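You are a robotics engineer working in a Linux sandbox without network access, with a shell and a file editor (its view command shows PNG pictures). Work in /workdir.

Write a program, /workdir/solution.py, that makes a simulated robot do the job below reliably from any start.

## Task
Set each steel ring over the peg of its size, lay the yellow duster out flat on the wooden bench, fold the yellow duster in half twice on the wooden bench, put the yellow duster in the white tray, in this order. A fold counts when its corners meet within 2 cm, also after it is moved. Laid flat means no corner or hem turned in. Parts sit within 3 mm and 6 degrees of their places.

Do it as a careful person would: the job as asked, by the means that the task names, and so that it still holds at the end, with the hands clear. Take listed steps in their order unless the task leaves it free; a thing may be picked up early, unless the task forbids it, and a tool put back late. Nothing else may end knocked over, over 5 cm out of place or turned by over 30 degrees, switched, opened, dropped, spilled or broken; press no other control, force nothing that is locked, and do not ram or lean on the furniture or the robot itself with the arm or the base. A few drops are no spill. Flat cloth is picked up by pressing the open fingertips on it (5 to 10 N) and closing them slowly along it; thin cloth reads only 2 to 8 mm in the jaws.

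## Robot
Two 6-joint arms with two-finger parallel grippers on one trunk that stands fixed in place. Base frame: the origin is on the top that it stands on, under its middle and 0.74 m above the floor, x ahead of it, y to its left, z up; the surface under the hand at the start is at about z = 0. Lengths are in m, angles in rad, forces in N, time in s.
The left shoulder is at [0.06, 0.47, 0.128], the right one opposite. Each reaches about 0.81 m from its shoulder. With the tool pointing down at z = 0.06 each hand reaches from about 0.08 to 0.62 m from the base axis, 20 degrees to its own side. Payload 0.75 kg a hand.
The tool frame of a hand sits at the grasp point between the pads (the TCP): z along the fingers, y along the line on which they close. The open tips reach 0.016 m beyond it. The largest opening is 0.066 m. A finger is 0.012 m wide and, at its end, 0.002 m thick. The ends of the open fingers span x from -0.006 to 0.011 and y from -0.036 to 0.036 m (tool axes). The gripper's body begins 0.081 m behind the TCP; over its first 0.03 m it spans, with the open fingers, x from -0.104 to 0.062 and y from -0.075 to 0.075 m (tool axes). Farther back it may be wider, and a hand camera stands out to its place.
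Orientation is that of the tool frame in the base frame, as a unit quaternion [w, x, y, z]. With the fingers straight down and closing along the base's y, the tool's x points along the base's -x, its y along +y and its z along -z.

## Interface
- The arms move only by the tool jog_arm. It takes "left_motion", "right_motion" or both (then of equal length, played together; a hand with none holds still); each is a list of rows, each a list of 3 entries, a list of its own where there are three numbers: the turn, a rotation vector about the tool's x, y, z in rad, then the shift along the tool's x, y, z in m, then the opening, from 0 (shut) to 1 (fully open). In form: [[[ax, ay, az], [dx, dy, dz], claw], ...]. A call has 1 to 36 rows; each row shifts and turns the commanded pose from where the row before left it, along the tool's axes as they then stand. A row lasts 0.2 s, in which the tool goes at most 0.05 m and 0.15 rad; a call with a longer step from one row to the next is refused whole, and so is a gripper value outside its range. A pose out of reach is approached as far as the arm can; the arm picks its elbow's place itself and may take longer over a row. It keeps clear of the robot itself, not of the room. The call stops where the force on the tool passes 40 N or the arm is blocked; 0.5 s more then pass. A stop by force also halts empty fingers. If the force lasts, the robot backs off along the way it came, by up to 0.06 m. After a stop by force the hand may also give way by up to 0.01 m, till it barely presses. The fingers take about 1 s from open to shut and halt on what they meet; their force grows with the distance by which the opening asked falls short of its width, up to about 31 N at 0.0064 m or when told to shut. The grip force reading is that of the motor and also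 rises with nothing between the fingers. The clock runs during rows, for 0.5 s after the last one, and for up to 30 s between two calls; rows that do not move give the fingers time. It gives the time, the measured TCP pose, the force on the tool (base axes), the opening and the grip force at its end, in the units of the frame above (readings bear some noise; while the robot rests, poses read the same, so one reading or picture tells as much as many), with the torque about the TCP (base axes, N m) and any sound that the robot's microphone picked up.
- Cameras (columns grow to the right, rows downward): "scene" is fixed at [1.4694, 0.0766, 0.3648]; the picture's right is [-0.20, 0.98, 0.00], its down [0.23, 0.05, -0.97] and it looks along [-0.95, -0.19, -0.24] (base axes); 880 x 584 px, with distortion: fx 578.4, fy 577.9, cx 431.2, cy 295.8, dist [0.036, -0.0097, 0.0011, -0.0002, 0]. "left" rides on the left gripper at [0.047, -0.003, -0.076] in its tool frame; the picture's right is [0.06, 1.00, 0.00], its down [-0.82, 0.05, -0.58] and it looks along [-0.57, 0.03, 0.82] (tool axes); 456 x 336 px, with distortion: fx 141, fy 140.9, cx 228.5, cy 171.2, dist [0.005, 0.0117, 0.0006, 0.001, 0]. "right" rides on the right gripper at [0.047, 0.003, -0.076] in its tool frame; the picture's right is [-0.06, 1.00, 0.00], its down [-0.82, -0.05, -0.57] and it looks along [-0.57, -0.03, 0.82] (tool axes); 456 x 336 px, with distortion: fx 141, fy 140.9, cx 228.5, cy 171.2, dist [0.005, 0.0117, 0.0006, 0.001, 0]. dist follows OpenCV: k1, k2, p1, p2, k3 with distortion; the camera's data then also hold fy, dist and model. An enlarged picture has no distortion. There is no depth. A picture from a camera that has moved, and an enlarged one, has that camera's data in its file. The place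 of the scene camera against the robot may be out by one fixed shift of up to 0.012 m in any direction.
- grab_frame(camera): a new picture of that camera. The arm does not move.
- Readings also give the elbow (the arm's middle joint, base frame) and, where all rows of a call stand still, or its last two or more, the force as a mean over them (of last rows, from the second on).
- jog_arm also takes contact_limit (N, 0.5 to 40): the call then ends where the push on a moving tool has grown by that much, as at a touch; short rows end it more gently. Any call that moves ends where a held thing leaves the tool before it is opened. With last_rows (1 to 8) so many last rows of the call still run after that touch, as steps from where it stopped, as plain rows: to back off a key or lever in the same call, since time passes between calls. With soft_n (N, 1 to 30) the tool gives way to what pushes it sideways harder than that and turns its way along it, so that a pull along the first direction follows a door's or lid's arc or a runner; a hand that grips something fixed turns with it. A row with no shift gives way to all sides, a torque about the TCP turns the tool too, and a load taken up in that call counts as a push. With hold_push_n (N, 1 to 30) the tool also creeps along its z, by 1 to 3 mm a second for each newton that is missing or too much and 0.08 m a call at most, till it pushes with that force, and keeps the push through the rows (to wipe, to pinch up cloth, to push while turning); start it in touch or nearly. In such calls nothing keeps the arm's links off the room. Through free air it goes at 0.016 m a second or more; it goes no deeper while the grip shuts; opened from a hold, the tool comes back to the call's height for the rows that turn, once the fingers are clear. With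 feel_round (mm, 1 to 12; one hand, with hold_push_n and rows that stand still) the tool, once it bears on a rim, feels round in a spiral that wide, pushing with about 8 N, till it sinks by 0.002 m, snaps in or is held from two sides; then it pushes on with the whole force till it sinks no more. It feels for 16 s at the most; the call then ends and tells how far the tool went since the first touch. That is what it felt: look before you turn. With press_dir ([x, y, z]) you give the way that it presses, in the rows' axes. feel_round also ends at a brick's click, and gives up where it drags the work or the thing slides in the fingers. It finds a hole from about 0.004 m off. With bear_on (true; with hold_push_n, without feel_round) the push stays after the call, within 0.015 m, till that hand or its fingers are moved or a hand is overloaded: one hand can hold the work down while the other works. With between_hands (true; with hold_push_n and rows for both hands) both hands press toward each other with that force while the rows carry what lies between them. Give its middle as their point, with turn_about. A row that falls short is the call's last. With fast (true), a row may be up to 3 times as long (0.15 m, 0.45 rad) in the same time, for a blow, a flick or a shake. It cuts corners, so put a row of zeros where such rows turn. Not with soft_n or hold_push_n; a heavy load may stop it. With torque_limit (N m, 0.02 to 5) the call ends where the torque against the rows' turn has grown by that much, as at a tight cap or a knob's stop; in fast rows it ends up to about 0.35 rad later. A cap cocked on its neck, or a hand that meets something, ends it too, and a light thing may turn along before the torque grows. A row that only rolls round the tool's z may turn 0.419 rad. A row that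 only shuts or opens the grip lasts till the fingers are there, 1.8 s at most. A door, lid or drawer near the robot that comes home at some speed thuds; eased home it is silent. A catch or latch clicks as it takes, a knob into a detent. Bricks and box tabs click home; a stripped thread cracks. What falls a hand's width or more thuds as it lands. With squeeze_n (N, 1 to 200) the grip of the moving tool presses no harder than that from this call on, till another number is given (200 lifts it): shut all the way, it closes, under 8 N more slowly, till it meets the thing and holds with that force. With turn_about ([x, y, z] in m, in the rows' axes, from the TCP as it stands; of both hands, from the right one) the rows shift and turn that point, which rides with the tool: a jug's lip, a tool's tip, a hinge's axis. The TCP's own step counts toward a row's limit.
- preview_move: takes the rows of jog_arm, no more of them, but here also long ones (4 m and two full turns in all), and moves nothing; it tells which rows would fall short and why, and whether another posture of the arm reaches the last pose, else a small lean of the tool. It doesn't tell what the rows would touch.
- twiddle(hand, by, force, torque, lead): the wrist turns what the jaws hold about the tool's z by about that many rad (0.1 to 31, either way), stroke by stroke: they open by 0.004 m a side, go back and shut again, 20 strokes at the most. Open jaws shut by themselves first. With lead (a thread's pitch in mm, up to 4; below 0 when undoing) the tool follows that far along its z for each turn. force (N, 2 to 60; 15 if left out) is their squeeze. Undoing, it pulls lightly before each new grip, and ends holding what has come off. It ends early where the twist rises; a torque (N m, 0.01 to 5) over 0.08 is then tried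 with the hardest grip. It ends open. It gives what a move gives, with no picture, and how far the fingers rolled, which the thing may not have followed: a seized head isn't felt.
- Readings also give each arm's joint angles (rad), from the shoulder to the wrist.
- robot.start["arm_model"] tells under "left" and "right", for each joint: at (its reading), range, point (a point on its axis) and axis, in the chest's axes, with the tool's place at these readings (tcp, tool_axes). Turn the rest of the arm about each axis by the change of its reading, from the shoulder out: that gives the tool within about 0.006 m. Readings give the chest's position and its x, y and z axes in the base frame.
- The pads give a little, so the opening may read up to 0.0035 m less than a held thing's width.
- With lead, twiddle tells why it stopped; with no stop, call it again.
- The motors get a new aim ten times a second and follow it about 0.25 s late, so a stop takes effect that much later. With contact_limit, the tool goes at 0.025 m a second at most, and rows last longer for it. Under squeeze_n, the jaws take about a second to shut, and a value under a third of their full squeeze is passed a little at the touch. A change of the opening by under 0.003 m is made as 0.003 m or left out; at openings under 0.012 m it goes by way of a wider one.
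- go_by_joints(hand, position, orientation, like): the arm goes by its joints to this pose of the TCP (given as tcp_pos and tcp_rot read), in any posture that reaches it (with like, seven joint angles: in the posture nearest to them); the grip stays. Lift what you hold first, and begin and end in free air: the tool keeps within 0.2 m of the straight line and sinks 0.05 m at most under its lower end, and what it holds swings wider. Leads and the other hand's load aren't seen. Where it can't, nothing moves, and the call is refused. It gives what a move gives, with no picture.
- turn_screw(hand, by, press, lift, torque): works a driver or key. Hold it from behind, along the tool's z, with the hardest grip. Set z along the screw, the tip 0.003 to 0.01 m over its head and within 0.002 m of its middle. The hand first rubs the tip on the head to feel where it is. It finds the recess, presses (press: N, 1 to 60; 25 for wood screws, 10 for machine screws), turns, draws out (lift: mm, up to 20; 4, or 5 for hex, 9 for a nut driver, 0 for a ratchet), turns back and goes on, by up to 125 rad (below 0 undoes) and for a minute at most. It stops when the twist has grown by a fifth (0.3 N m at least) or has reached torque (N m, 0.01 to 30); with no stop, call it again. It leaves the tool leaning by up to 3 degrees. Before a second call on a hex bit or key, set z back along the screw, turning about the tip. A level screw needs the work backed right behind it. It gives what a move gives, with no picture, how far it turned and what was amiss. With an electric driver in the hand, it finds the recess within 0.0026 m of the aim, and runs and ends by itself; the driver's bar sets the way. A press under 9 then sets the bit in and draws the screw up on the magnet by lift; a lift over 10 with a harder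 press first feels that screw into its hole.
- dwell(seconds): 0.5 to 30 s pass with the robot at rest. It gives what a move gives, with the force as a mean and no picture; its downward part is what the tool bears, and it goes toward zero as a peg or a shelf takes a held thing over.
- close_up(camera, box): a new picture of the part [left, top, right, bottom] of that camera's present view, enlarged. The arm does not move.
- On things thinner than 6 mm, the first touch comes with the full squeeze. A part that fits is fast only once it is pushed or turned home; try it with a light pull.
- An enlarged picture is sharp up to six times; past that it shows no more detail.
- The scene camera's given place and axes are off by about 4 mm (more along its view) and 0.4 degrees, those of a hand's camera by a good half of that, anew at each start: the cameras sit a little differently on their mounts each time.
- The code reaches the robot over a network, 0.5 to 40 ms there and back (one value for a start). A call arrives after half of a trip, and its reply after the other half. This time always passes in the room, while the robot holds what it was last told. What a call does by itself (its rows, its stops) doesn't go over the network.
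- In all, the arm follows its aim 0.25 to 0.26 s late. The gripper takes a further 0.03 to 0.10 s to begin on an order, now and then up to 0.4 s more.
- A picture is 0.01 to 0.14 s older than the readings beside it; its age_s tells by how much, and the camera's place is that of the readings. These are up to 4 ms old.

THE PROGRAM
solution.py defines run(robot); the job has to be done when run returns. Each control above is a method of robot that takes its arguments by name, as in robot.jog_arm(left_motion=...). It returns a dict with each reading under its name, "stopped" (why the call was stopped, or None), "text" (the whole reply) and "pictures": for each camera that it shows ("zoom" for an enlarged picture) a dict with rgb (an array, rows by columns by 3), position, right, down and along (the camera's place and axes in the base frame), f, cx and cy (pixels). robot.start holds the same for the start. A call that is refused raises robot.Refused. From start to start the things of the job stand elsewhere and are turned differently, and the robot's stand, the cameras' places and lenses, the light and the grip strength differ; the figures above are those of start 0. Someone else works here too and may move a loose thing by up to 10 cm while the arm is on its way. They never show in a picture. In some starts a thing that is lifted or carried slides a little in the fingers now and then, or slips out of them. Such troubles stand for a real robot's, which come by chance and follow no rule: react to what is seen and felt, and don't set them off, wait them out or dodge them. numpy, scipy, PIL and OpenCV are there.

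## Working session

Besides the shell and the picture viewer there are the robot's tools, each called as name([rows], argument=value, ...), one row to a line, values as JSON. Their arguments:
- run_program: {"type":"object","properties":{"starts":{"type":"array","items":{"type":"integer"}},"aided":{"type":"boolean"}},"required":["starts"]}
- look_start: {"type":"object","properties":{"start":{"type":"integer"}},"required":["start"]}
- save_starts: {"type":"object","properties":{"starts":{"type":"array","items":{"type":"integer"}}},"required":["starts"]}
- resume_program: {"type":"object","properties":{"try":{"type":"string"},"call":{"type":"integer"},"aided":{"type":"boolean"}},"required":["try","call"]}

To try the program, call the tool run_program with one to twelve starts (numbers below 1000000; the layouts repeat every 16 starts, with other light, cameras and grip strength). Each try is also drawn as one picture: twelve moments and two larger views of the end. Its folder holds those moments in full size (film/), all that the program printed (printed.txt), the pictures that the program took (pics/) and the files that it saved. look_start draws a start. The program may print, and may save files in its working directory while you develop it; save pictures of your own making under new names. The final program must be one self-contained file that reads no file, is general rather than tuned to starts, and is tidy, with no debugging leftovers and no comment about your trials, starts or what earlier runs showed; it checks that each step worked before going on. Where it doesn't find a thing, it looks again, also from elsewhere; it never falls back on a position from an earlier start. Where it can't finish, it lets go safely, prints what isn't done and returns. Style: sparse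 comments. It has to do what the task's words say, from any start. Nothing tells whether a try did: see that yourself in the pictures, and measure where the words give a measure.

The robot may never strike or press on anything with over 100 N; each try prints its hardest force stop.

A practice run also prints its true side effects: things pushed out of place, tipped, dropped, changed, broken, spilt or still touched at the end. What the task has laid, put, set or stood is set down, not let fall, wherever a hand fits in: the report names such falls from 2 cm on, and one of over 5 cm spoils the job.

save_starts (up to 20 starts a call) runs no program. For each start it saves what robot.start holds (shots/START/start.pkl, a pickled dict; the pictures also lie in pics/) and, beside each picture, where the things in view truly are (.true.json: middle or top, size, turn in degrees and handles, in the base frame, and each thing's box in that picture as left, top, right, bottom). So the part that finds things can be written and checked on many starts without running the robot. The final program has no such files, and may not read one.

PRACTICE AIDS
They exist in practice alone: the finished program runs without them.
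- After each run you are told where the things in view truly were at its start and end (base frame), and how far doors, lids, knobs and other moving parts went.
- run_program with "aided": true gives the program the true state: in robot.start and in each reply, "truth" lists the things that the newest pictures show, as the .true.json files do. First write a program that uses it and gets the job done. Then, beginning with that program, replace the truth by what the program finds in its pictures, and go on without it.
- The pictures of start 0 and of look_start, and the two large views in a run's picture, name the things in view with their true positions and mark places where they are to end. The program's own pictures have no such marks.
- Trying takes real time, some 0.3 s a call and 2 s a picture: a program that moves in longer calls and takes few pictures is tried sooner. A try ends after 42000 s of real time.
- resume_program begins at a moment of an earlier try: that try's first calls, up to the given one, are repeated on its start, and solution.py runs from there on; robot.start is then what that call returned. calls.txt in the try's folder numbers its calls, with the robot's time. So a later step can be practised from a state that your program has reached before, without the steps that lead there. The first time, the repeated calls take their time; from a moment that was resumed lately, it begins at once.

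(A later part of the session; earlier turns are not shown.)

```bash
cd /workdir && ls && wc -l src/*.py exp/*.py solution.py
```

```text
exp
pics
runs
shots
solution.py
src
start0
tools_m.py
   273 src/core.py
   152 src/core_old.py
    68 src/dev.py
   312 src/rings.py
   291 src/see.py
   151 src/see_old.py
    26 exp/cl0.py
    65 exp/cl1.py
    22 exp/e1.py
    22 exp/e2.py
    21 exp/e3.py
    36 exp/e4.py
   162 exp/e5.py
   174 exp/e6.py
    33 exp/fit0.py
    89 exp/lib0.py
    73 exp/mock.py
    14 exp/mockres.py
    16 exp/off.py
    28 exp/r1.py
     8 exp/r2.py
    22 exp/r3.py
    22 exp/res.py
    29 exp/util.py
    53 exp/x.py
   767 solution.py
  2929 total
```

```bash
cd /workdir && cat src/core.py src/dev.py
```

```text
import cv2
import numpy as np
from scipy.ndimage import gaussian_filter1d, maximum_filter
from scipy.optimize import least_squares
from scipy.spatial.transform import Rotation

UP = np.array([0.0, 0.0, 1.0])
DOWN = np.diag([-1.0, 1.0, -1.0])
TIP = 0.016
JAW = 0.066
UPPER_ARM, FOREARM, WRIST = 0.306, 0.3, 0.2
# Expected errors of an arm: six joint offsets, its base's shift, its camera's turn and shift.
ARM_ERRORS = np.r_[[0.011] * 3, [0.035] * 3, [0.004] * 3, [0.005] * 3, [0.002] * 3]
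# How far each joint rests from its command: by its load, and to either side by its friction.
SAG = np.array([0.0, 0.018, 0.003, 0.0, 0.004, 0.002])
PLAY = np.array([0.007, 0.022, 0.025, 0.02, 0.014, 0.013])


class Trouble(Exception):
    """A step could not be done."""


def turn(vector):
    return Rotation.from_rotvec(vector).as_matrix()


def turn_of(matrix):
    return Rotation.from_matrix(matrix).as_rotvec()


def norm(v):
    return np.linalg.norm(v, axis=-1)


def unit(v):
    return v / np.maximum(norm(v), 1e-9)[..., None]


def wrap(angle):
    return (angle + np.pi) % (2 * np.pi) - np.pi


def heading(v):
    return np.arctan2(v[1], v[0])


def level(angle):
    return np.array([np.cos(angle), np.sin(angle), 0.0])


def at(point, z):
    return np.array([point[0], point[1], z])


def moved(pose, shift):
    return np.r_[pose[:3] + shift, pose[3:]]


def axes_of(pose):
    """Tool axes of a pose [x, y, z, yaw, tilt, roll]; tilt points the fingers ahead."""
    return Rotation.from_euler("ZYX", [pose[3], -pose[4], pose[5]]).as_matrix() @ DOWN


def eye(distance, angle=0.09):
    """A point in the hand camera's clear view, in tool axes."""
    return np.array([0.047 - distance * np.sin(angle), 0.0, distance * np.cos(angle) - 0.076])


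class Hand:
    """One arm. Poses are true ones; `errors` ties them to what the motors read."""

    def __init__(self, side, start):
        self.side = side
        self.sign = 1 if side == "left" else -1
        self.shoulder = np.array(start["chest position"]) + start["arm_model"][side]["point"][1]
        self.errors = np.zeros(len(ARM_ERRORS))
        self.read(start)
        self.sent = self.reading
        self.grip = 1.0
        self.lens = start["pictures"][side]
        pos, rot = self.reading
        axes = np.c_[self.lens["right"], self.lens["down"], self.lens["along"]]
        self.mount = (self.lens["position"] - pos) @ rot, Rotation.from_matrix(rot.T @ axes).as_matrix()

    def read(self, reply):
        w, x, y, z = reply[self.side + "_tcp_rot"]
        self.reading = np.array(reply[self.side + "_tcp_pos"]), Rotation.from_quat([x, y, z, w]).as_matrix()
        self.force = np.array(reply[self.side + "_force"])
        self.width = reply[self.side + "_width"]

    def joints(self, pos, rot):
        """Points and axes of the six joints."""
        wrist = pos - WRIST * rot[:, 2]
        span = wrist - self.shoulder
        side = level(heading(span) + np.pi / 2)
        lift = np.arccos(min(1.0, (UPPER_ARM ** 2 + span @ span - FOREARM ** 2) / (2 * UPPER_ARM * norm(span))))
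        elbow = self.shoulder + UPPER_ARM * turn(-lift * side) @ unit(span)
        fore = unit(wrist - elbow)
        return (np.array([self.shoulder, self.shoulder, elbow, wrist, wrist, wrist]),
                np.array([UP, side, side, fore, unit(np.cross(fore, rot[:, 2])), rot[:, 2]]))

    def true(self, pos, rot):
        points, axes = self.joints(pos, rot)
        shifted = pos
        for point, axis, offset in zip(points[::-1], axes[::-1], self.errors[5::-1]):
            swing = turn(axis * offset)
            shifted, rot = point + swing @ (shifted - point), swing @ rot
        return shifted + self.errors[6:9], rot

    def as_read(self, pose):
        wanted = axes_of(pose)
        pos, rot = pose[:3], wanted
        for _ in range(3):
            true_pos, true_rot = self.true(pos, rot)
            pos, rot = pos + pose[:3] - true_pos, wanted @ true_rot.T @ rot
        return pos, rot

    def pose_of(self, reading):
        pos, rot = self.true(*reading)
        yaw, pitch, roll = Rotation.from_matrix(rot @ DOWN).as_euler("ZYX")
        return np.r_[pos, self.bearing(pos) + wrap(yaw - self.bearing(pos)), -pitch, roll]

    @property
    def now(self):
        return self.pose_of(self.reading)

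    @property
    def aim(self):
        return self.pose_of(self.sent)

    def camera(self, reading):
        pos, rot = self.true(*reading)
        return pos + rot @ (self.mount[0] + self.errors[12:]), rot @ turn(self.errors[9:12]) @ self.mount[1]

    def bearing(self, point):
        return heading(np.asarray(point)[:2] - self.shoulder[:2])

    def reaches(self, pose, spare=0.012):
        pos, rot = self.as_read(pose)
        points, axes = self.joints(pos, rot)
        return (norm(points[3] - self.shoulder) < UPPER_ARM + FOREARM - spare
                and points[2, 2] - self.shoulder[2] > 0.048 + spare
                and axes[3] @ axes[5] > np.cos(2.19 - 6 * spare))

    def pose(self, point, yaw=None, tilt=0.0, spot=(0.0, 0.0, 0.0), spare=0.012):
        """A pose with the tool's spot at the point, tilted further where the arm would not reach."""
        bearing = self.bearing(point)
        yaw = bearing if yaw is None else bearing + wrap(yaw - bearing)
        for extra in np.arange(0, 1.3, 0.04) * np.sign(np.cos(yaw - bearing)):
            pose = np.r_[point, yaw, tilt + extra, 0.0]
            pose[:3] -= axes_of(pose) @ spot
            if self.reaches(pose, spare):
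                return pose
        raise Trouble(f"the {self.side} hand does not reach {np.round(point, 2)}")

    def rates(self, pose):
        """Change of the pose with each joint."""
        points, axes = self.joints(*self.as_read(pose))
        angles = np.c_[UP, -level(pose[3] + np.pi / 2), -axes_of(pose)[:, 0]]
        return np.r_[np.cross(axes, pose[:3] - points).T, np.linalg.solve(angles, axes.T)]

    def row(self, pose, grip):
        """The row from the commanded pose to this one, drawn in where it lies beyond the arm's length."""
        last_pos, last_rot = self.sent
        pos, rot = self.as_read(pose)
        span = pos - WRIST * rot[:, 2] - self.shoulder
        furthest = np.sqrt(max(0.01, (UPPER_ARM + FOREARM - 0.0015) ** 2 - span[2] ** 2))
        pos = pos - max(0.0, norm(span[:2]) - furthest) * level(heading(span))
        self.sent, self.grip = (pos, rot), float(grip)
        return [turn_of(last_rot.T @ rot).tolist(), ((pos - last_pos) @ last_rot).tolist(), self.grip]


class Body:
    """Moves the hands, keeps track of their commanded poses and takes their pictures."""

    def __init__(self, robot):
        self.robot = robot
        self.left = Hand("left", robot.start)
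        self.right = Hand("right", robot.start)
        self.hands = (self.left, self.right)

    def other(self, hand):
        return self.right if hand is self.left else self.left

    def note(self, reply):
        for hand in self.hands:
            hand.read(reply)
        return reply

    def play(self, tracks, **options):
        """Runs {hand: [(pose, grip), ...]}, a row an entry. False if it did not run as asked."""
        for first in range(0, len(next(iter(tracks.values()))), 36):
            rows = {hand.side + "_motion": [hand.row(*step) for step in track[first:first + 36]]
                    for hand, track in tracks.items()}
            reply = self.note(self.robot.jog_arm(**rows, **options))
            dev_note(self, reply, rows, options)  # dev
            if reply["stopped"] or "out of reach" in reply["text"]:
                for hand in tracks:
                    hand.sent = hand.reading
                return False
        return True

    def move(self, goals, speed=0.22, grip=None, hold=0, **options):
        """Moves {hand: pose or list of poses} together on straight legs."""
        paths = {hand: np.vstack([hand.aim, poses]) for hand, poses in goals.items()}
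        tracks = {hand: [] for hand in goals}
        for leg in range(1, len(next(iter(paths.values())))):
            steps = [path[leg] - path[leg - 1] for path in paths.values()]
            rows = int(max(max(norm(step[:3]) / (0.2 * speed), norm(step[3:]) / 0.125) for step in steps)) + 1
            for hand, path in paths.items():
                opening = hand.grip if grip is None else min(1.0, grip / JAW)
                tracks[hand] += [(pose, opening) for pose in np.linspace(path[leg - 1], path[leg], rows + 1)[1:]]
        return self.play({hand: track + track[-1:] * hold for hand, track in tracks.items()}, **options)

    def shift(self, hand, shift, **options):
        return self.move({hand: moved(hand.aim, shift)}, **options)

    def travel(self, goals, height=0.09, **options):
        """Goes to {hand: pose} at no less than the height, and makes up for a stop on the way."""
        def raised(pose):
            return moved(pose, max(0.0, height - pose[2]) * UP)

        for _ in range(3):
            legs = {hand: [raised(hand.aim), raised(goal), goal] for hand, goal in goals.items()}
            self.move(legs, **options)
            if all(norm((hand.now - goal)[:3]) < 0.03 for hand, goal in goals.items()):
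                return
            for hand in goals:
                hand.sent = hand.reading
        raise Trouble("an arm is held up")

    def alone(self, hand, goal, height, **options):
        """Travels with one hand while the other gets out of the way."""
        other = self.other(hand)
        rest = other.pose(np.array([0.27, 0.3 * other.sign, 0.22]))
        if other.sign * other.aim[1] > 0.22:
            self.travel({hand: goal}, height, **options)
        elif hand.width < hand.grip * JAW + 0.005:
            self.travel({other: rest, hand: goal}, height, **options)
        else:
            self.travel({other: rest})
            self.travel({hand: goal}, height, **options)

    def ease(self, goals, tolerance, **options):
        """Comes down on {hand: pose} with each joint's friction taken up the way that a further descent needs."""
        leads, backs = {}, {}
        for hand, goal in goals.items():
            rates = hand.rates(goal)
            sinking = np.linalg.solve(rates, [0, 0, -1, 0, 0, 0])
            ways = np.where(sinking < -0.1, -1.0, 1.0)
            leads[hand] = rates @ (ways * PLAY - SAG)
            backs[hand] = -rates @ (2.4 * ways * PLAY + 0.006 * sinking)
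        for _ in range(3):
            self.move({hand: [goal + leads[hand] + share * backs[hand] for share in (1.2, 0.25)]
                       for hand, goal in goals.items()}, speed=0.14, **options)
            self.move({hand: goal + hand.aim - hand.now for hand, goal in goals.items()}, speed=0.05)
            leads = {hand: hand.aim - hand.now for hand in goals}
            for hand, goal in goals.items(): log('   ease', (hand.now - goal) * 1000)  # dev
            if all(norm((hand.now - goal)[:3] * [1, 1, 0.3]) < tolerance for hand, goal in goals.items()):
                return True
        return False

    def picture(self, hand, point, zoom):
        """An enlarged picture from the hand's camera, centred on the point as far as it can be."""
        pos, rot = hand.camera(hand.reading)
        local = (point - pos) @ rot
        size = np.array(hand.lens["rgb"].shape[1::-1])
        middle = hand.lens["f"] * local[:2] / max(local[2], 0.01) + [hand.lens["cx"], hand.lens["cy"]]
        corner = np.clip(middle - size / zoom / 2, 0, size - size / zoom)
        box = np.r_[corner, corner + size / zoom].astype(int).tolist()
        reply = self.robot.close_up(camera=hand.side, box=box)
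        dev_pic(reply, hand.side, box, self)  # dev
        return View(reply["pictures"]["zoom"], hand)
import os, time, pickle, traceback
_LOG = open('log.txt', 'w', buffering=1)
_T0 = time.time()
DEV = {'truth': None, 'pics': 0, 't': 0, 'tag': '', 'n': 0}
START = int(os.getcwd().split('start')[-1].split('_')[0])
NAMES = {'eight': 8, 'twelve': 12, 'sixteen': 16, 'twenty': 20, 'twenty-four': 24, 'thirty': 30}
def log(*a):
    with np.printoptions(precision=4, suppress=True, linewidth=220):
        print(*a, file=_LOG)
def dev_note(body, r, rows=None, options=None):
    dev_merge(r); dt = r['time'] - DEV['t']; DEV['t'] = r['time']; DEV['n'] += 1
    DEV['read'] = {k: v for k, v in r.items() if k not in ('pictures', 'truth', 'text')}
    if DEV['t'] > DEV.get('limit', 1e9): raise SystemExit
    extra = [l[:200] for l in r['text'].split('\n') if not l.startswith(('left_', 'right_', 'chest', 'time', 'left joints allow', 'right joints allow', 'stops so far', 'truth'))]
    s = f"  [{time.time()-_T0:.0f}s t={r['time']:.1f} #{DEV['n']}]"
    for h in body.hands:
        if rows is None or h.side + '_motion' in rows:
            a = h.aim; e = (h.now - a) * 1000
            s += f" {h.side[0].upper()} {np.round(a,3).tolist()} e {np.round(e[:3],1).tolist()}{np.round(e[3:]).astype(int).tolist()} F {h.force.tolist()} w {h.width*1000:.1f}"
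    log(s, *extra)
    with open('moves.pkl', 'ab') as f:
        pickle.dump(dict(r={k: v for k, v in r.items() if k not in ('pictures', 'truth')}, sent={h.side: h.sent for h in body.hands}, rows=rows, options=options), f)
def dev_truth(name):
    T = [t for t in (DEV['truth'] or []) if name in t['name']]
    return T[0] if T else None
def dev_ring(bore):
    T = [t for t in (DEV['truth'] or []) if 'setting ring' in t['name'] and NAMES[t['name'].split()[0]] == bore]
    return T[0] if T else None
def dev_peg(bore):
    T = dev_truth('ring stand')
    return None if T is None else at(T['centre'], PEG_TOP) + [PEG_PLACE[bore] - 0.12, 0, 0]
def dev_cloth(tag=''):
    T = dev_truth('yellow duster')
    if T is None: return None
    c = np.array(T['own_corners'])
    log('DUSTER', tag, 'open', T['lies_open'], 'top', T['top_z'], 'own', T['own_corners'], 'sides', np.linalg.norm(c-np.roll(c,-1,0),axis=1).round(3), 'diag', np.linalg.norm(c[:2]-c[2:],axis=1).round(3))
    return T
def dev_pic(reply, name, box, body):
    p = list(reply['pictures'].values())[0]
    dev_merge(reply); DEV['n'] += 1
    e = dict(cam=name, box=box, tag=DEV['tag'], pic=dict(p, rgb=None), truth=reply.get('truth'), t=DEV['t'], n=DEV['pics'],
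             read=DEV.get('read'), png=cv2.imencode('.png', p['rgb'])[1].tobytes())
    if name != 'scene': e['errors'] = getattr(body, name).errors.copy()
    with open('log.pkl', 'ab') as f: pickle.dump(e, f)
    log('  pic', DEV['pics'], name, DEV['tag']); DEV['pics'] += 1
def dev_merge(r):
    DEV['truth'] = list({t['name']: t for t in (DEV['truth'] or []) + (r.get('truth') or [])}.values())
def dev_marks(R):
    log('MARKS stand', R.stand.place if R.stand else None, {b: (((m.place[:3] - dev_ring(b)['centre'] - [0, 0, .007]) * 1000).round().tolist() if dev_ring(b) else m.place[:3].round(3).tolist()) for b, m in R.loose.items()})
    for h in R.body.hands: log('   errors', h.side, (h.errors * 1000).round(1))
def dev_grasp(hand, ring, pose):
    T = dev_ring(ring.bore)
    log('GRASP', hand.side, ring.bore, ring.middle, 'tilt', round(np.degrees(ring.tilt)), 'swing', round(np.degrees(pose[3] - hand.bearing(pose))), 'tool', round(np.degrees(pose[4])), *([] if not T else ['err', ((ring.middle - T['centre']) * 1000).round(1), T['tilt']]))
def dev_held(hand, held, ring, peg):
    T = dev_ring(ring.bore); P = dev_peg(ring.bore); seen = Held(hand, ring)
    log('HELD', ring.bore, 'score', round(ring.score, 2), 'was', (held.middle * 1000).round(1), round(np.degrees(held.tilt), 1), 'seen', (seen.middle * 1000).round(1), round(np.degrees(seen.tilt), 1), 'lean', np.degrees(ring.lean).round(1),
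        *([] if not T or P is None else ['relerr', ((ring.middle - peg - T['centre'] + P) * 1000).round(1), 'ringz', round((ring.middle[2] - T['centre'][2]) * 1000, 1), 'tilt', T['tilt']]))
def dev_over(R, hand, held, peg):
    T = dev_ring(held.bore); P = dev_peg(held.bore)
    if T and P is not None: log('OVER', held.bore, ((T['centre'] - P) * 1000).round(1), T['tilt'])
def dev_placed(view, ring, peg):
    T = dev_ring(ring.bore); P = dev_peg(ring.bore)
    log('PLACED', ring.bore, 'score', round(ring.score, 2), 'off', ((view.ground(view.project(ring.top), SEAT + THICK) - peg) * 1000).round(1)[:2], 'z', round(ring.top[2] * 1000, 1), 'tilt', round(np.degrees(ring.tilt), 1), *([] if not T or P is None else ['true', ((T['centre'] - P) * 1000).round(1), T['tilt']]))
def dev_scene(body, P, zoom, tag):
    ref = body.robot.start['pictures']['scene']; q = (np.array(P) - ref['position']) @ np.array([ref['right'], ref['down'], ref['along']]).T
    size = np.array(ref['rgb'].shape[1::-1]); c = np.clip(ref['f'] * q[:2] / q[2] + [ref['cx'], ref['cy']] - size / zoom / 2, 0, size - size / zoom)
    box = np.r_[c, c + size / zoom].astype(int).tolist(); DEV['tag'] = tag
    dev_pic(body.robot.close_up(camera='scene', box=box), 'scene', box, body)
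```

```bash
cd /workdir && cat exp/cl0.py exp/res.py exp/cl1.py exp/r3.py
```

```text
OFF=np.zeros(3)
def corners(tag=''): return np.array(dev_cloth(tag)['own_corners'])+OFF
def shot(b,h,p,zoom,tag):
    DEV['tag']=tag; return b.picture(h,np.array(p,float),zoom)
def outline(view,centre,half):
    places,logs,valid=view.plan(at(centre,.002),half); hue=yellowness(logs); red=logs[...,0]-logs[...,1]
    wood=valid&(red>.08)&(abs(hue)<.2); hue=hue-(np.median(hue[wood]) if wood.any() else 0)
    m=cv2.morphologyEx(((hue>.15)&(red>-.08)&valid&(logs.max(2)>3.9)).astype(np.uint8),cv2.MORPH_OPEN,np.ones((2,2)))
    cs=cv2.findContours(m,cv2.RETR_EXTERNAL,cv2.CHAIN_APPROX_NONE)[0]
    if not cs: return None
    c=max(cs,key=cv2.contourArea)[:,0]; c=gaussian_filter1d(places[c[:,1],c[:,0],:2],1,axis=0,mode='wrap')
    c=np.r_[c,c[:1]]; s=np.r_[0,np.cumsum(norm(np.diff(c,axis=0)))]; t=np.arange(0,s[-1],.001); c=np.c_[np.interp(t,s,c[:,0]),np.interp(t,s,c[:,1])]
    return c[::-1] if (c[:,0]*np.roll(c[:,1],-1)-c[:,1]*np.roll(c[:,0],-1)).sum()<0 else c
def tip_near(view,guess,rad=0.04):
    c=outline(view,guess,.12)
    if c is None: return None
    a,d=unit(np.roll(c,25,0)-c),unit(np.roll(c,-25,0)-c); ang=np.arctan2(d[:,0]*a[:,1]-d[:,1]*a[:,0],(a*d).sum(1))%(2*np.pi)
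    i=(ang+(norm(c-guess[:2])/rad)**2).argmin()
    if ang[i]>2.4 or norm(c[i]-guess[:2])>rad: return None
    return c[i],unit(np.roll(c,40,0)-np.roll(c,5,0))[i],unit(np.roll(c,-40,0)-np.roll(c,-5,0))[i]
def rot2(v,a): return np.array([v[0]*np.cos(a)-v[1]*np.sin(a),v[0]*np.sin(a)+v[1]*np.cos(a)])
def take(b,h,k,u,tag,yaw=None):
    b.travel({h:h.pose(at(k[:2]+u*.02,0),yaw,spot=eye(.19,.2))},grip=JAW,hold=1)
    r=tip_near(shot(b,h,at(k[:2]+u*.02,0),2,tag),k); log('TIP',tag,k,u,r)
    return r or (k[:2],rot2(u,.78),rot2(u,-.78))

def records(path):
    out=[]
    with open(path,'rb') as f:
        while True:
            try: out.append(pickle.load(f))
            except Exception: return out
def resume_body(robot,run):
    """Body as it stood in that run at the time of robot.start."""
    now=robot.start; run=f'/workdir/runs/{run}_start{START}'
    robot.start=pickle.load(open(f'/workdir/shots/{START}/start.pkl','rb')); b=Body(robot); b.note(now); t=now['time']
    m=min(records(run+'/moves.pkl'),key=lambda m:abs(m['r']['time']-t)); P=records(run+'/log.pkl')
    for h in b.hands:
        h.sent=m['sent'][h.side]; h.grip=0. if h.width<.012 else h.width/JAW if h.width<.064 else 1.
        h.errors=min((e for e in P if e['cam']==h.side),key=lambda e:abs(e['t']-t))['errors'].copy()
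    for e in P:
        if e['t']<=t+.01: dev_merge(e)
    DEV['t']=t; dev_note(b,now); DEV['n']=0
    for l in open(run+'/log.txt'):
        if l.startswith('OFF'): OFF[:]=[float(v) for v in l.split('[')[1].split(']')[0].split()]
    log('OFF',OFF)
    return b

FLOOR={}
def tips(h): n=h.now; return n[:3]+TIP*axes_of(n)[:,2]
def tip_pose(h,p,yaw,tilt=0.,roll=0.):
    """the fingertips' lowest edge at p"""
    P=h.pose(np.asarray(p,float),yaw,tilt,spot=(0,0,TIP),spare=.005); P[5]=roll
    P[:3]=p-axes_of(P)@[.005*np.clip(P[4]/.2,-1,1),0,TIP]
    return P
def across(u,yaw0):
    yaw=heading(u)+np.pi/2
    return yaw0+wrap(yaw+np.pi*(np.cos(yaw-yaw0)<0)-yaw0)
def look(b,C,yaw0,tag):
    """C: hand -> (guess, inward)"""
    b.travel({h:h.pose(at(k[:2]+u*.015,0),across(u,yaw0[h]),spot=eye(.19,.2)) for h,(k,u) in C.items()},grip=JAW,hold=1); out={}
    for h,(k,u) in C.items():
        r=tip_near(shot(b,h,at(k[:2]+u*.015,0),2.4,tag),k); log('TIP',tag,k,u,r); out[h]=(r[0],unit(r[1]+r[2])) if r else (k[:2],u)
    return out
def pinch(b,C,yaw0,o=.033,gap=.004,roll=.04,push=8.,share=1.,tag='',tilt={},layers=1):
    P={}
    for h,(k,u) in C.items():
        yaw=across(u,yaw0[h]); P[h]=tip_pose(h,at(k[:2]+u*(o/2-gap),0),yaw,tilt.get(h,0.),(roll+(layers-1)*.0016/o)*np.sign(level(yaw+np.pi/2)[:2]@u))
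    b.ease({h:moved(p,(.008+.003*layers)*UP) for h,p in P.items()},.003,grip=o)
    b.move({h:moved(h.aim,(p[2]+.001*layers+FLOOR.get(h,.001)-h.now[2])*UP) for h,p in P.items()},speed=.04)
    for _ in range(5):
        soft={h:moved(h.aim,-(push+1-max(2.,h.force[2]))/2500*UP) for h in P if h.force[2]<push-1.5}
        if not soft: break
        b.move(soft)
    info={h:f'z {(h.now[2]-P[h][2])*1000:.1f} F {h.force[2]} roll {(h.now[5]-P[h][5])*1000:.0f}' for h in P}
    for h in P:
        if layers==1: FLOOR[h]=h.now[2]-P[h][2]-.0008
    n=int(o/.006)+1
    b.play({h:[(moved(h.aim,at(C[h][1],0)*o*(share-.5)*s),(1-s)*o/JAW) for s in list(np.arange(1,n+1)/n)+[1,1]] for h in P})
    w={h:h.width for h in P}
    b.move({h:[moved(h.aim,.014*UP),moved(h.aim,.04*UP+at(C[h][1],0)*.008)] for h in P},speed=.1)
    for h in P: log('PINCH',tag,h.side,info[h],'w',round(w[h]*1000,1),round(h.width*1000,1)); shot(b,h,tips(h),3,tag+' up')
    return {h:h.width>.0009 for h in P}
def lay_tips(b,C,z=.005,wipe=.03,reach=.016,opening=.012,tag='lay'):
    """C: hand -> (where the tip is to lie, inward)"""
    P={h:tip_pose(h,at(k[:2]+u*reach,z+FLOOR.get(h,0)),h.aim[3],h.aim[4]) for h,(k,u) in C.items()}
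    b.move({h:moved(p,.012*UP) for h,p in P.items()},speed=.12)
    b.move({h:p+(h.aim-h.now)*[1,1,1,0,0,0] for h,p in P.items()},speed=.08)
    for h in P: log('LAY',h.side,(h.now-P[h])*1000,h.force)
    dev_scene(b,np.mean([tips(h) for h in P],0),3,tag+' down'); corners(tag+' down')
    b.play({h:[(moved(h.aim,-at(C[h][1],0)*d+up*UP),opening/JAW) for d,up in [(opening/2,0),(opening/2,0)]+[(opening/2+wipe*s,0) for s in (.25,.5,.75,1)]+[(opening/2+wipe,.025),(opening/2+wipe,.05)]] for h in P})
def side_corners(b,axis,order):
    """the two corners furthest along axis; the left hand's is the one furthest along order"""
    K=corners(); i=np.argsort(K[:,:2]@axis)[2:]; c=K.mean(0); i=i[np.argsort(K[i,:2]@order)]
    return {h:(k[:2],unit((c-k)[:2])) for h,k in ((b.left,K[i[1]]),(b.right,K[i[0]]))}
def relay(b,yc,W=.256,XN=.15,tag='relay',v=.18):
    def two(x,z,a,t,w=W): return {h:tip_pose(h,[x,yc+h.sign*w/2,z],-h.sign*a,t) for h in b.hands}
    def go(*legs,**k): b.move({h:[l[h] for l in legs] for h in b.hands},**k)
    go(two(.35,.15,1.0,.3),two(.38,.31,1.2,.6),two(.54,.305,1.2,.9),hold=1); dev_scene(b,[.5,yc,.17],2,tag+' hang'); corners(tag+' hang')
    go(two(.46,.255,1.35,.7),two(.34,.16,1.7,.45),two(XN+.08,.06,2.1,.2),two(XN+.035,.03,2.3,0),speed=v)
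    log('HOLDS',b.left.width,b.right.width)
    lay_tips(b,{h:(np.array([XN,yc+h.sign*(W/2+.0113)]),unit(np.array([1.,-h.sign]))) for h in b.hands},tag=tag)
def carry(b,T,spin,tilts,z,tag,top=.125,reach=.016):
    """folds: T: hand -> (target tip, inward there); spin: hand -> change of yaw; tilts: hand -> (middle, end)"""
    legs={}
    for h,(k,u) in T.items():
        a=h.aim; p=(a[:3]+TIP*axes_of(a)[:,2])[:2]; q=k+u*reach
        legs[h]=[tip_pose(h,at(p+(q-p)*s,hh),a[3]+spin[h]*s,np.interp(s,[0,.5,1],[a[4],*tilts[h]])) for s,hh in ((.12,.55*top),(.3,.88*top),(.5,top),(.7,.8*top),(.92,z+.03))]
    b.move(legs,speed=.15); lay_tips(b,T,z=z,reach=reach,tag=tag)
def overview(b,tag,c,d=.44):
    L,R=b.hands; b.travel({L:L.pose(at(c,0),-np.pi/2,.3,spot=eye(d,.15)),R:R.pose(np.array([.27,-.3,.22]))},grip=JAW)
    v=shot(b,L,at(c,0),1.8,tag); corners(tag); return v
def run(robot):
    b=resume_body(robot,'010'); L,R=b.hands; Y={L:-.8,R:.8}; X_,Y_=np.eye(2); yc=.075
    C=look(b,side_corners(b,X_,Y_),Y,'look'); pinch(b,C,Y,tag='p'); relay(b,yc)
    N=look(b,side_corners(b,-X_,Y_),{L:-2.3,R:2.3},'near'); overview(b,'flat',[.3,yc])
    C=look(b,side_corners(b,X_,Y_),Y,'far'); pinch(b,C,Y,tag='f1')
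    carry(b,N,{L:-1.57,R:1.57},{L:(.4,0),R:(.4,0)},.007,'f1')
    v=overview(b,'fold1',[.23,yc],.36); K=corners(); i=np.argsort(K[:,1]); rt,lf=K[i[:2]].mean(0)[:2],K[i[2:]].mean(0)[:2]; ey=unit(lf-rt); ex=rot2(ey,-np.pi/2)
    def tip(k,u):
        r=tip_near(v,k); log('TIP',k,r); return (r[0] if r else k),unit(u)
    C={L:tip(rt+ex*.143,ey-ex),R:tip(rt,ex+ey)}; T={L:tip(lf+ex*.143,-ex-ey),R:tip(lf,ex-ey)}
    Y={L:.8,R:-.8}; t={L:-.45,R:.45}
    b.travel({h:tip_pose(h,at(k+u*.015,.05),across(u,Y[h]),t[h]) for h,(k,u) in C.items()},.06)
    pinch(b,C,Y,o=.038,gap=.005,tag='f2',tilt=t,layers=2)
    carry(b,T,{L:-1.57,R:1.57},{L:(-.45,-.45),R:(.45,.5)},.012,'f2',reach=.018)
    b.shift(R,[0,-.15,.04]); overview(b,'fold2',lf+(ex-ey)*.07,.3)
    K=corners(); u=unit(ex-ey); C=look(b,{L:(K[(K[:,:2]@u).argmin()],u)},{L:-2.3},'stack'); C={L:(C[L][0],u)}
    pinch(b,C,{L:-2.3},o=.054,gap=.006,tag='tr',layers=4)
    tc=np.array(dev_truth('duster tray')['centre'][:2])+OFF[:2]; p=tips(L)[:2]; yaw=L.aim[3]; w=unit(np.array([-1.,-1.]))
    b.move({L:[tip_pose(L,at(p+u*.05,.13),yaw),tip_pose(L,at(p+u*.1,.23),yaw)]},speed=.15); dev_scene(b,tips(L)-.09*UP,3,'carry'); corners('carry')
    b.move({L:[tip_pose(L,at(tc+w*s,z),-np.pi/4) for s,z in ((.11,.23),(.11,.2),(.04,.14),(-.04,.06),(-.07,.035))]},speed=.16)
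    lay_tips(b,{L:(tc-w*.1,w)},z=.016,reach=.025,opening=.02,wipe=.012,tag='tray')
    b.travel({L:L.pose(at(tc,0),None,0,spot=eye(.3))},grip=JAW); shot(b,L,at(tc,0),2,'tray'); corners('tray')
```

resume_program(try="runs/010_start24", call=363, aided=true)

```text
start 24: the program ran to its end; ended at 530 s after 86 calls; force stops 0; side effects: none; picture: runs/015_start24/film.png
truly, at the start (base frame, m): eight millimetre setting ring middle [0.689, -0.174, 0.017], turned 73.0 degrees; twelve millimetre setting ring middle [0.619, -0.003, 0.007], turned -25.0 degrees; sixteen millimetre setting ring middle [0.577, -0.184, 0.017], turned 68.0 degrees; twenty millimetre setting ring middle [0.438, -0.135, 0.017], turned -77.0 degrees; twenty-four millimetre setting ring middle [0.337, -0.156, 0.007], turned 20.0 degrees; thirty millimetre setting ring middle [0.396, -0.036, 0.007], turned -158.0 degrees; yellow duster middle [0.453, 0.097, 0.018], its own corners [[0.439, 0.032, 0.001], [0.391, 0.107, 0.001], [0.389, 0.165, 0.001], [0.525, 0.105, 0.001]], 24% lying open; wooden bench top [0.335, -0.05, 0.0], turned 90.0 degrees; white tray top [0.601, 0.357, 0.003], turned 94.0 degrees; blue t-shirt middle [0.338, -0.522, 0.044], its own corners (two of the hem, then the upper outer ends) [[0.33, -0.428, 0.003], [0.356, -0.532, 0.002], [0.209, -0.441, 0.012], [0.397, -0.453, 0.001]], the middle of its top edge [0.306, -0.632, 0.005], 12% lying open; duster tray middle [0.601, 0.357, 0.011], turned 94.0 degrees; beige kit board middle [0.395, 0.17, -0.189], turned 90.0 degrees
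truly, at the end (base frame, m): eight millimetre setting ring middle [0.665, -0.301, 0.033], turned 62.0 degrees; twelve millimetre setting ring middle [0.624, -0.301, 0.033], turned -46.0 degrees; sixteen millimetre setting ring middle [0.578, -0.3, 0.033], turned 63.0 degrees; twenty millimetre setting ring middle [0.528, -0.3, 0.033], turned -106.0 degrees; twenty-four millimetre setting ring middle [0.472, -0.3, 0.033], turned 14.0 degrees; thirty millimetre setting ring middle [0.411, -0.3, 0.033], turned -164.0 degrees; yellow duster middle [0.514, 0.288, 0.015], its own corners [[0.361, 0.168, 0.001], [0.477, 0.341, 0.01], [0.679, 0.402, 0.005], [0.476, 0.294, 0.018]], 47% lying open; wooden bench top [0.335, -0.05, 0.0], turned 90.0 degrees; white tray top [0.601, 0.357, 0.003], turned 94.0 degrees; duster tray middle [0.601, 0.357, 0.011], turned 94.0 degrees; blue t-shirt middle [0.338, -0.522, 0.044], its own corners (two of the hem, then the upper outer ends) [[0.33, -0.428, 0.003], [0.356, -0.532, 0.002], [0.209, -0.441, 0.012], [0.397, -0.453, 0.001]], the middle of its top edge [0.306, -0.632, 0.005], 12% lying open; ring stand middle [0.53, -0.3, 0.027], turned 90.0 degrees; red kit board middle [0.53, -0.22, 0.008], turned 90.0 degrees
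```

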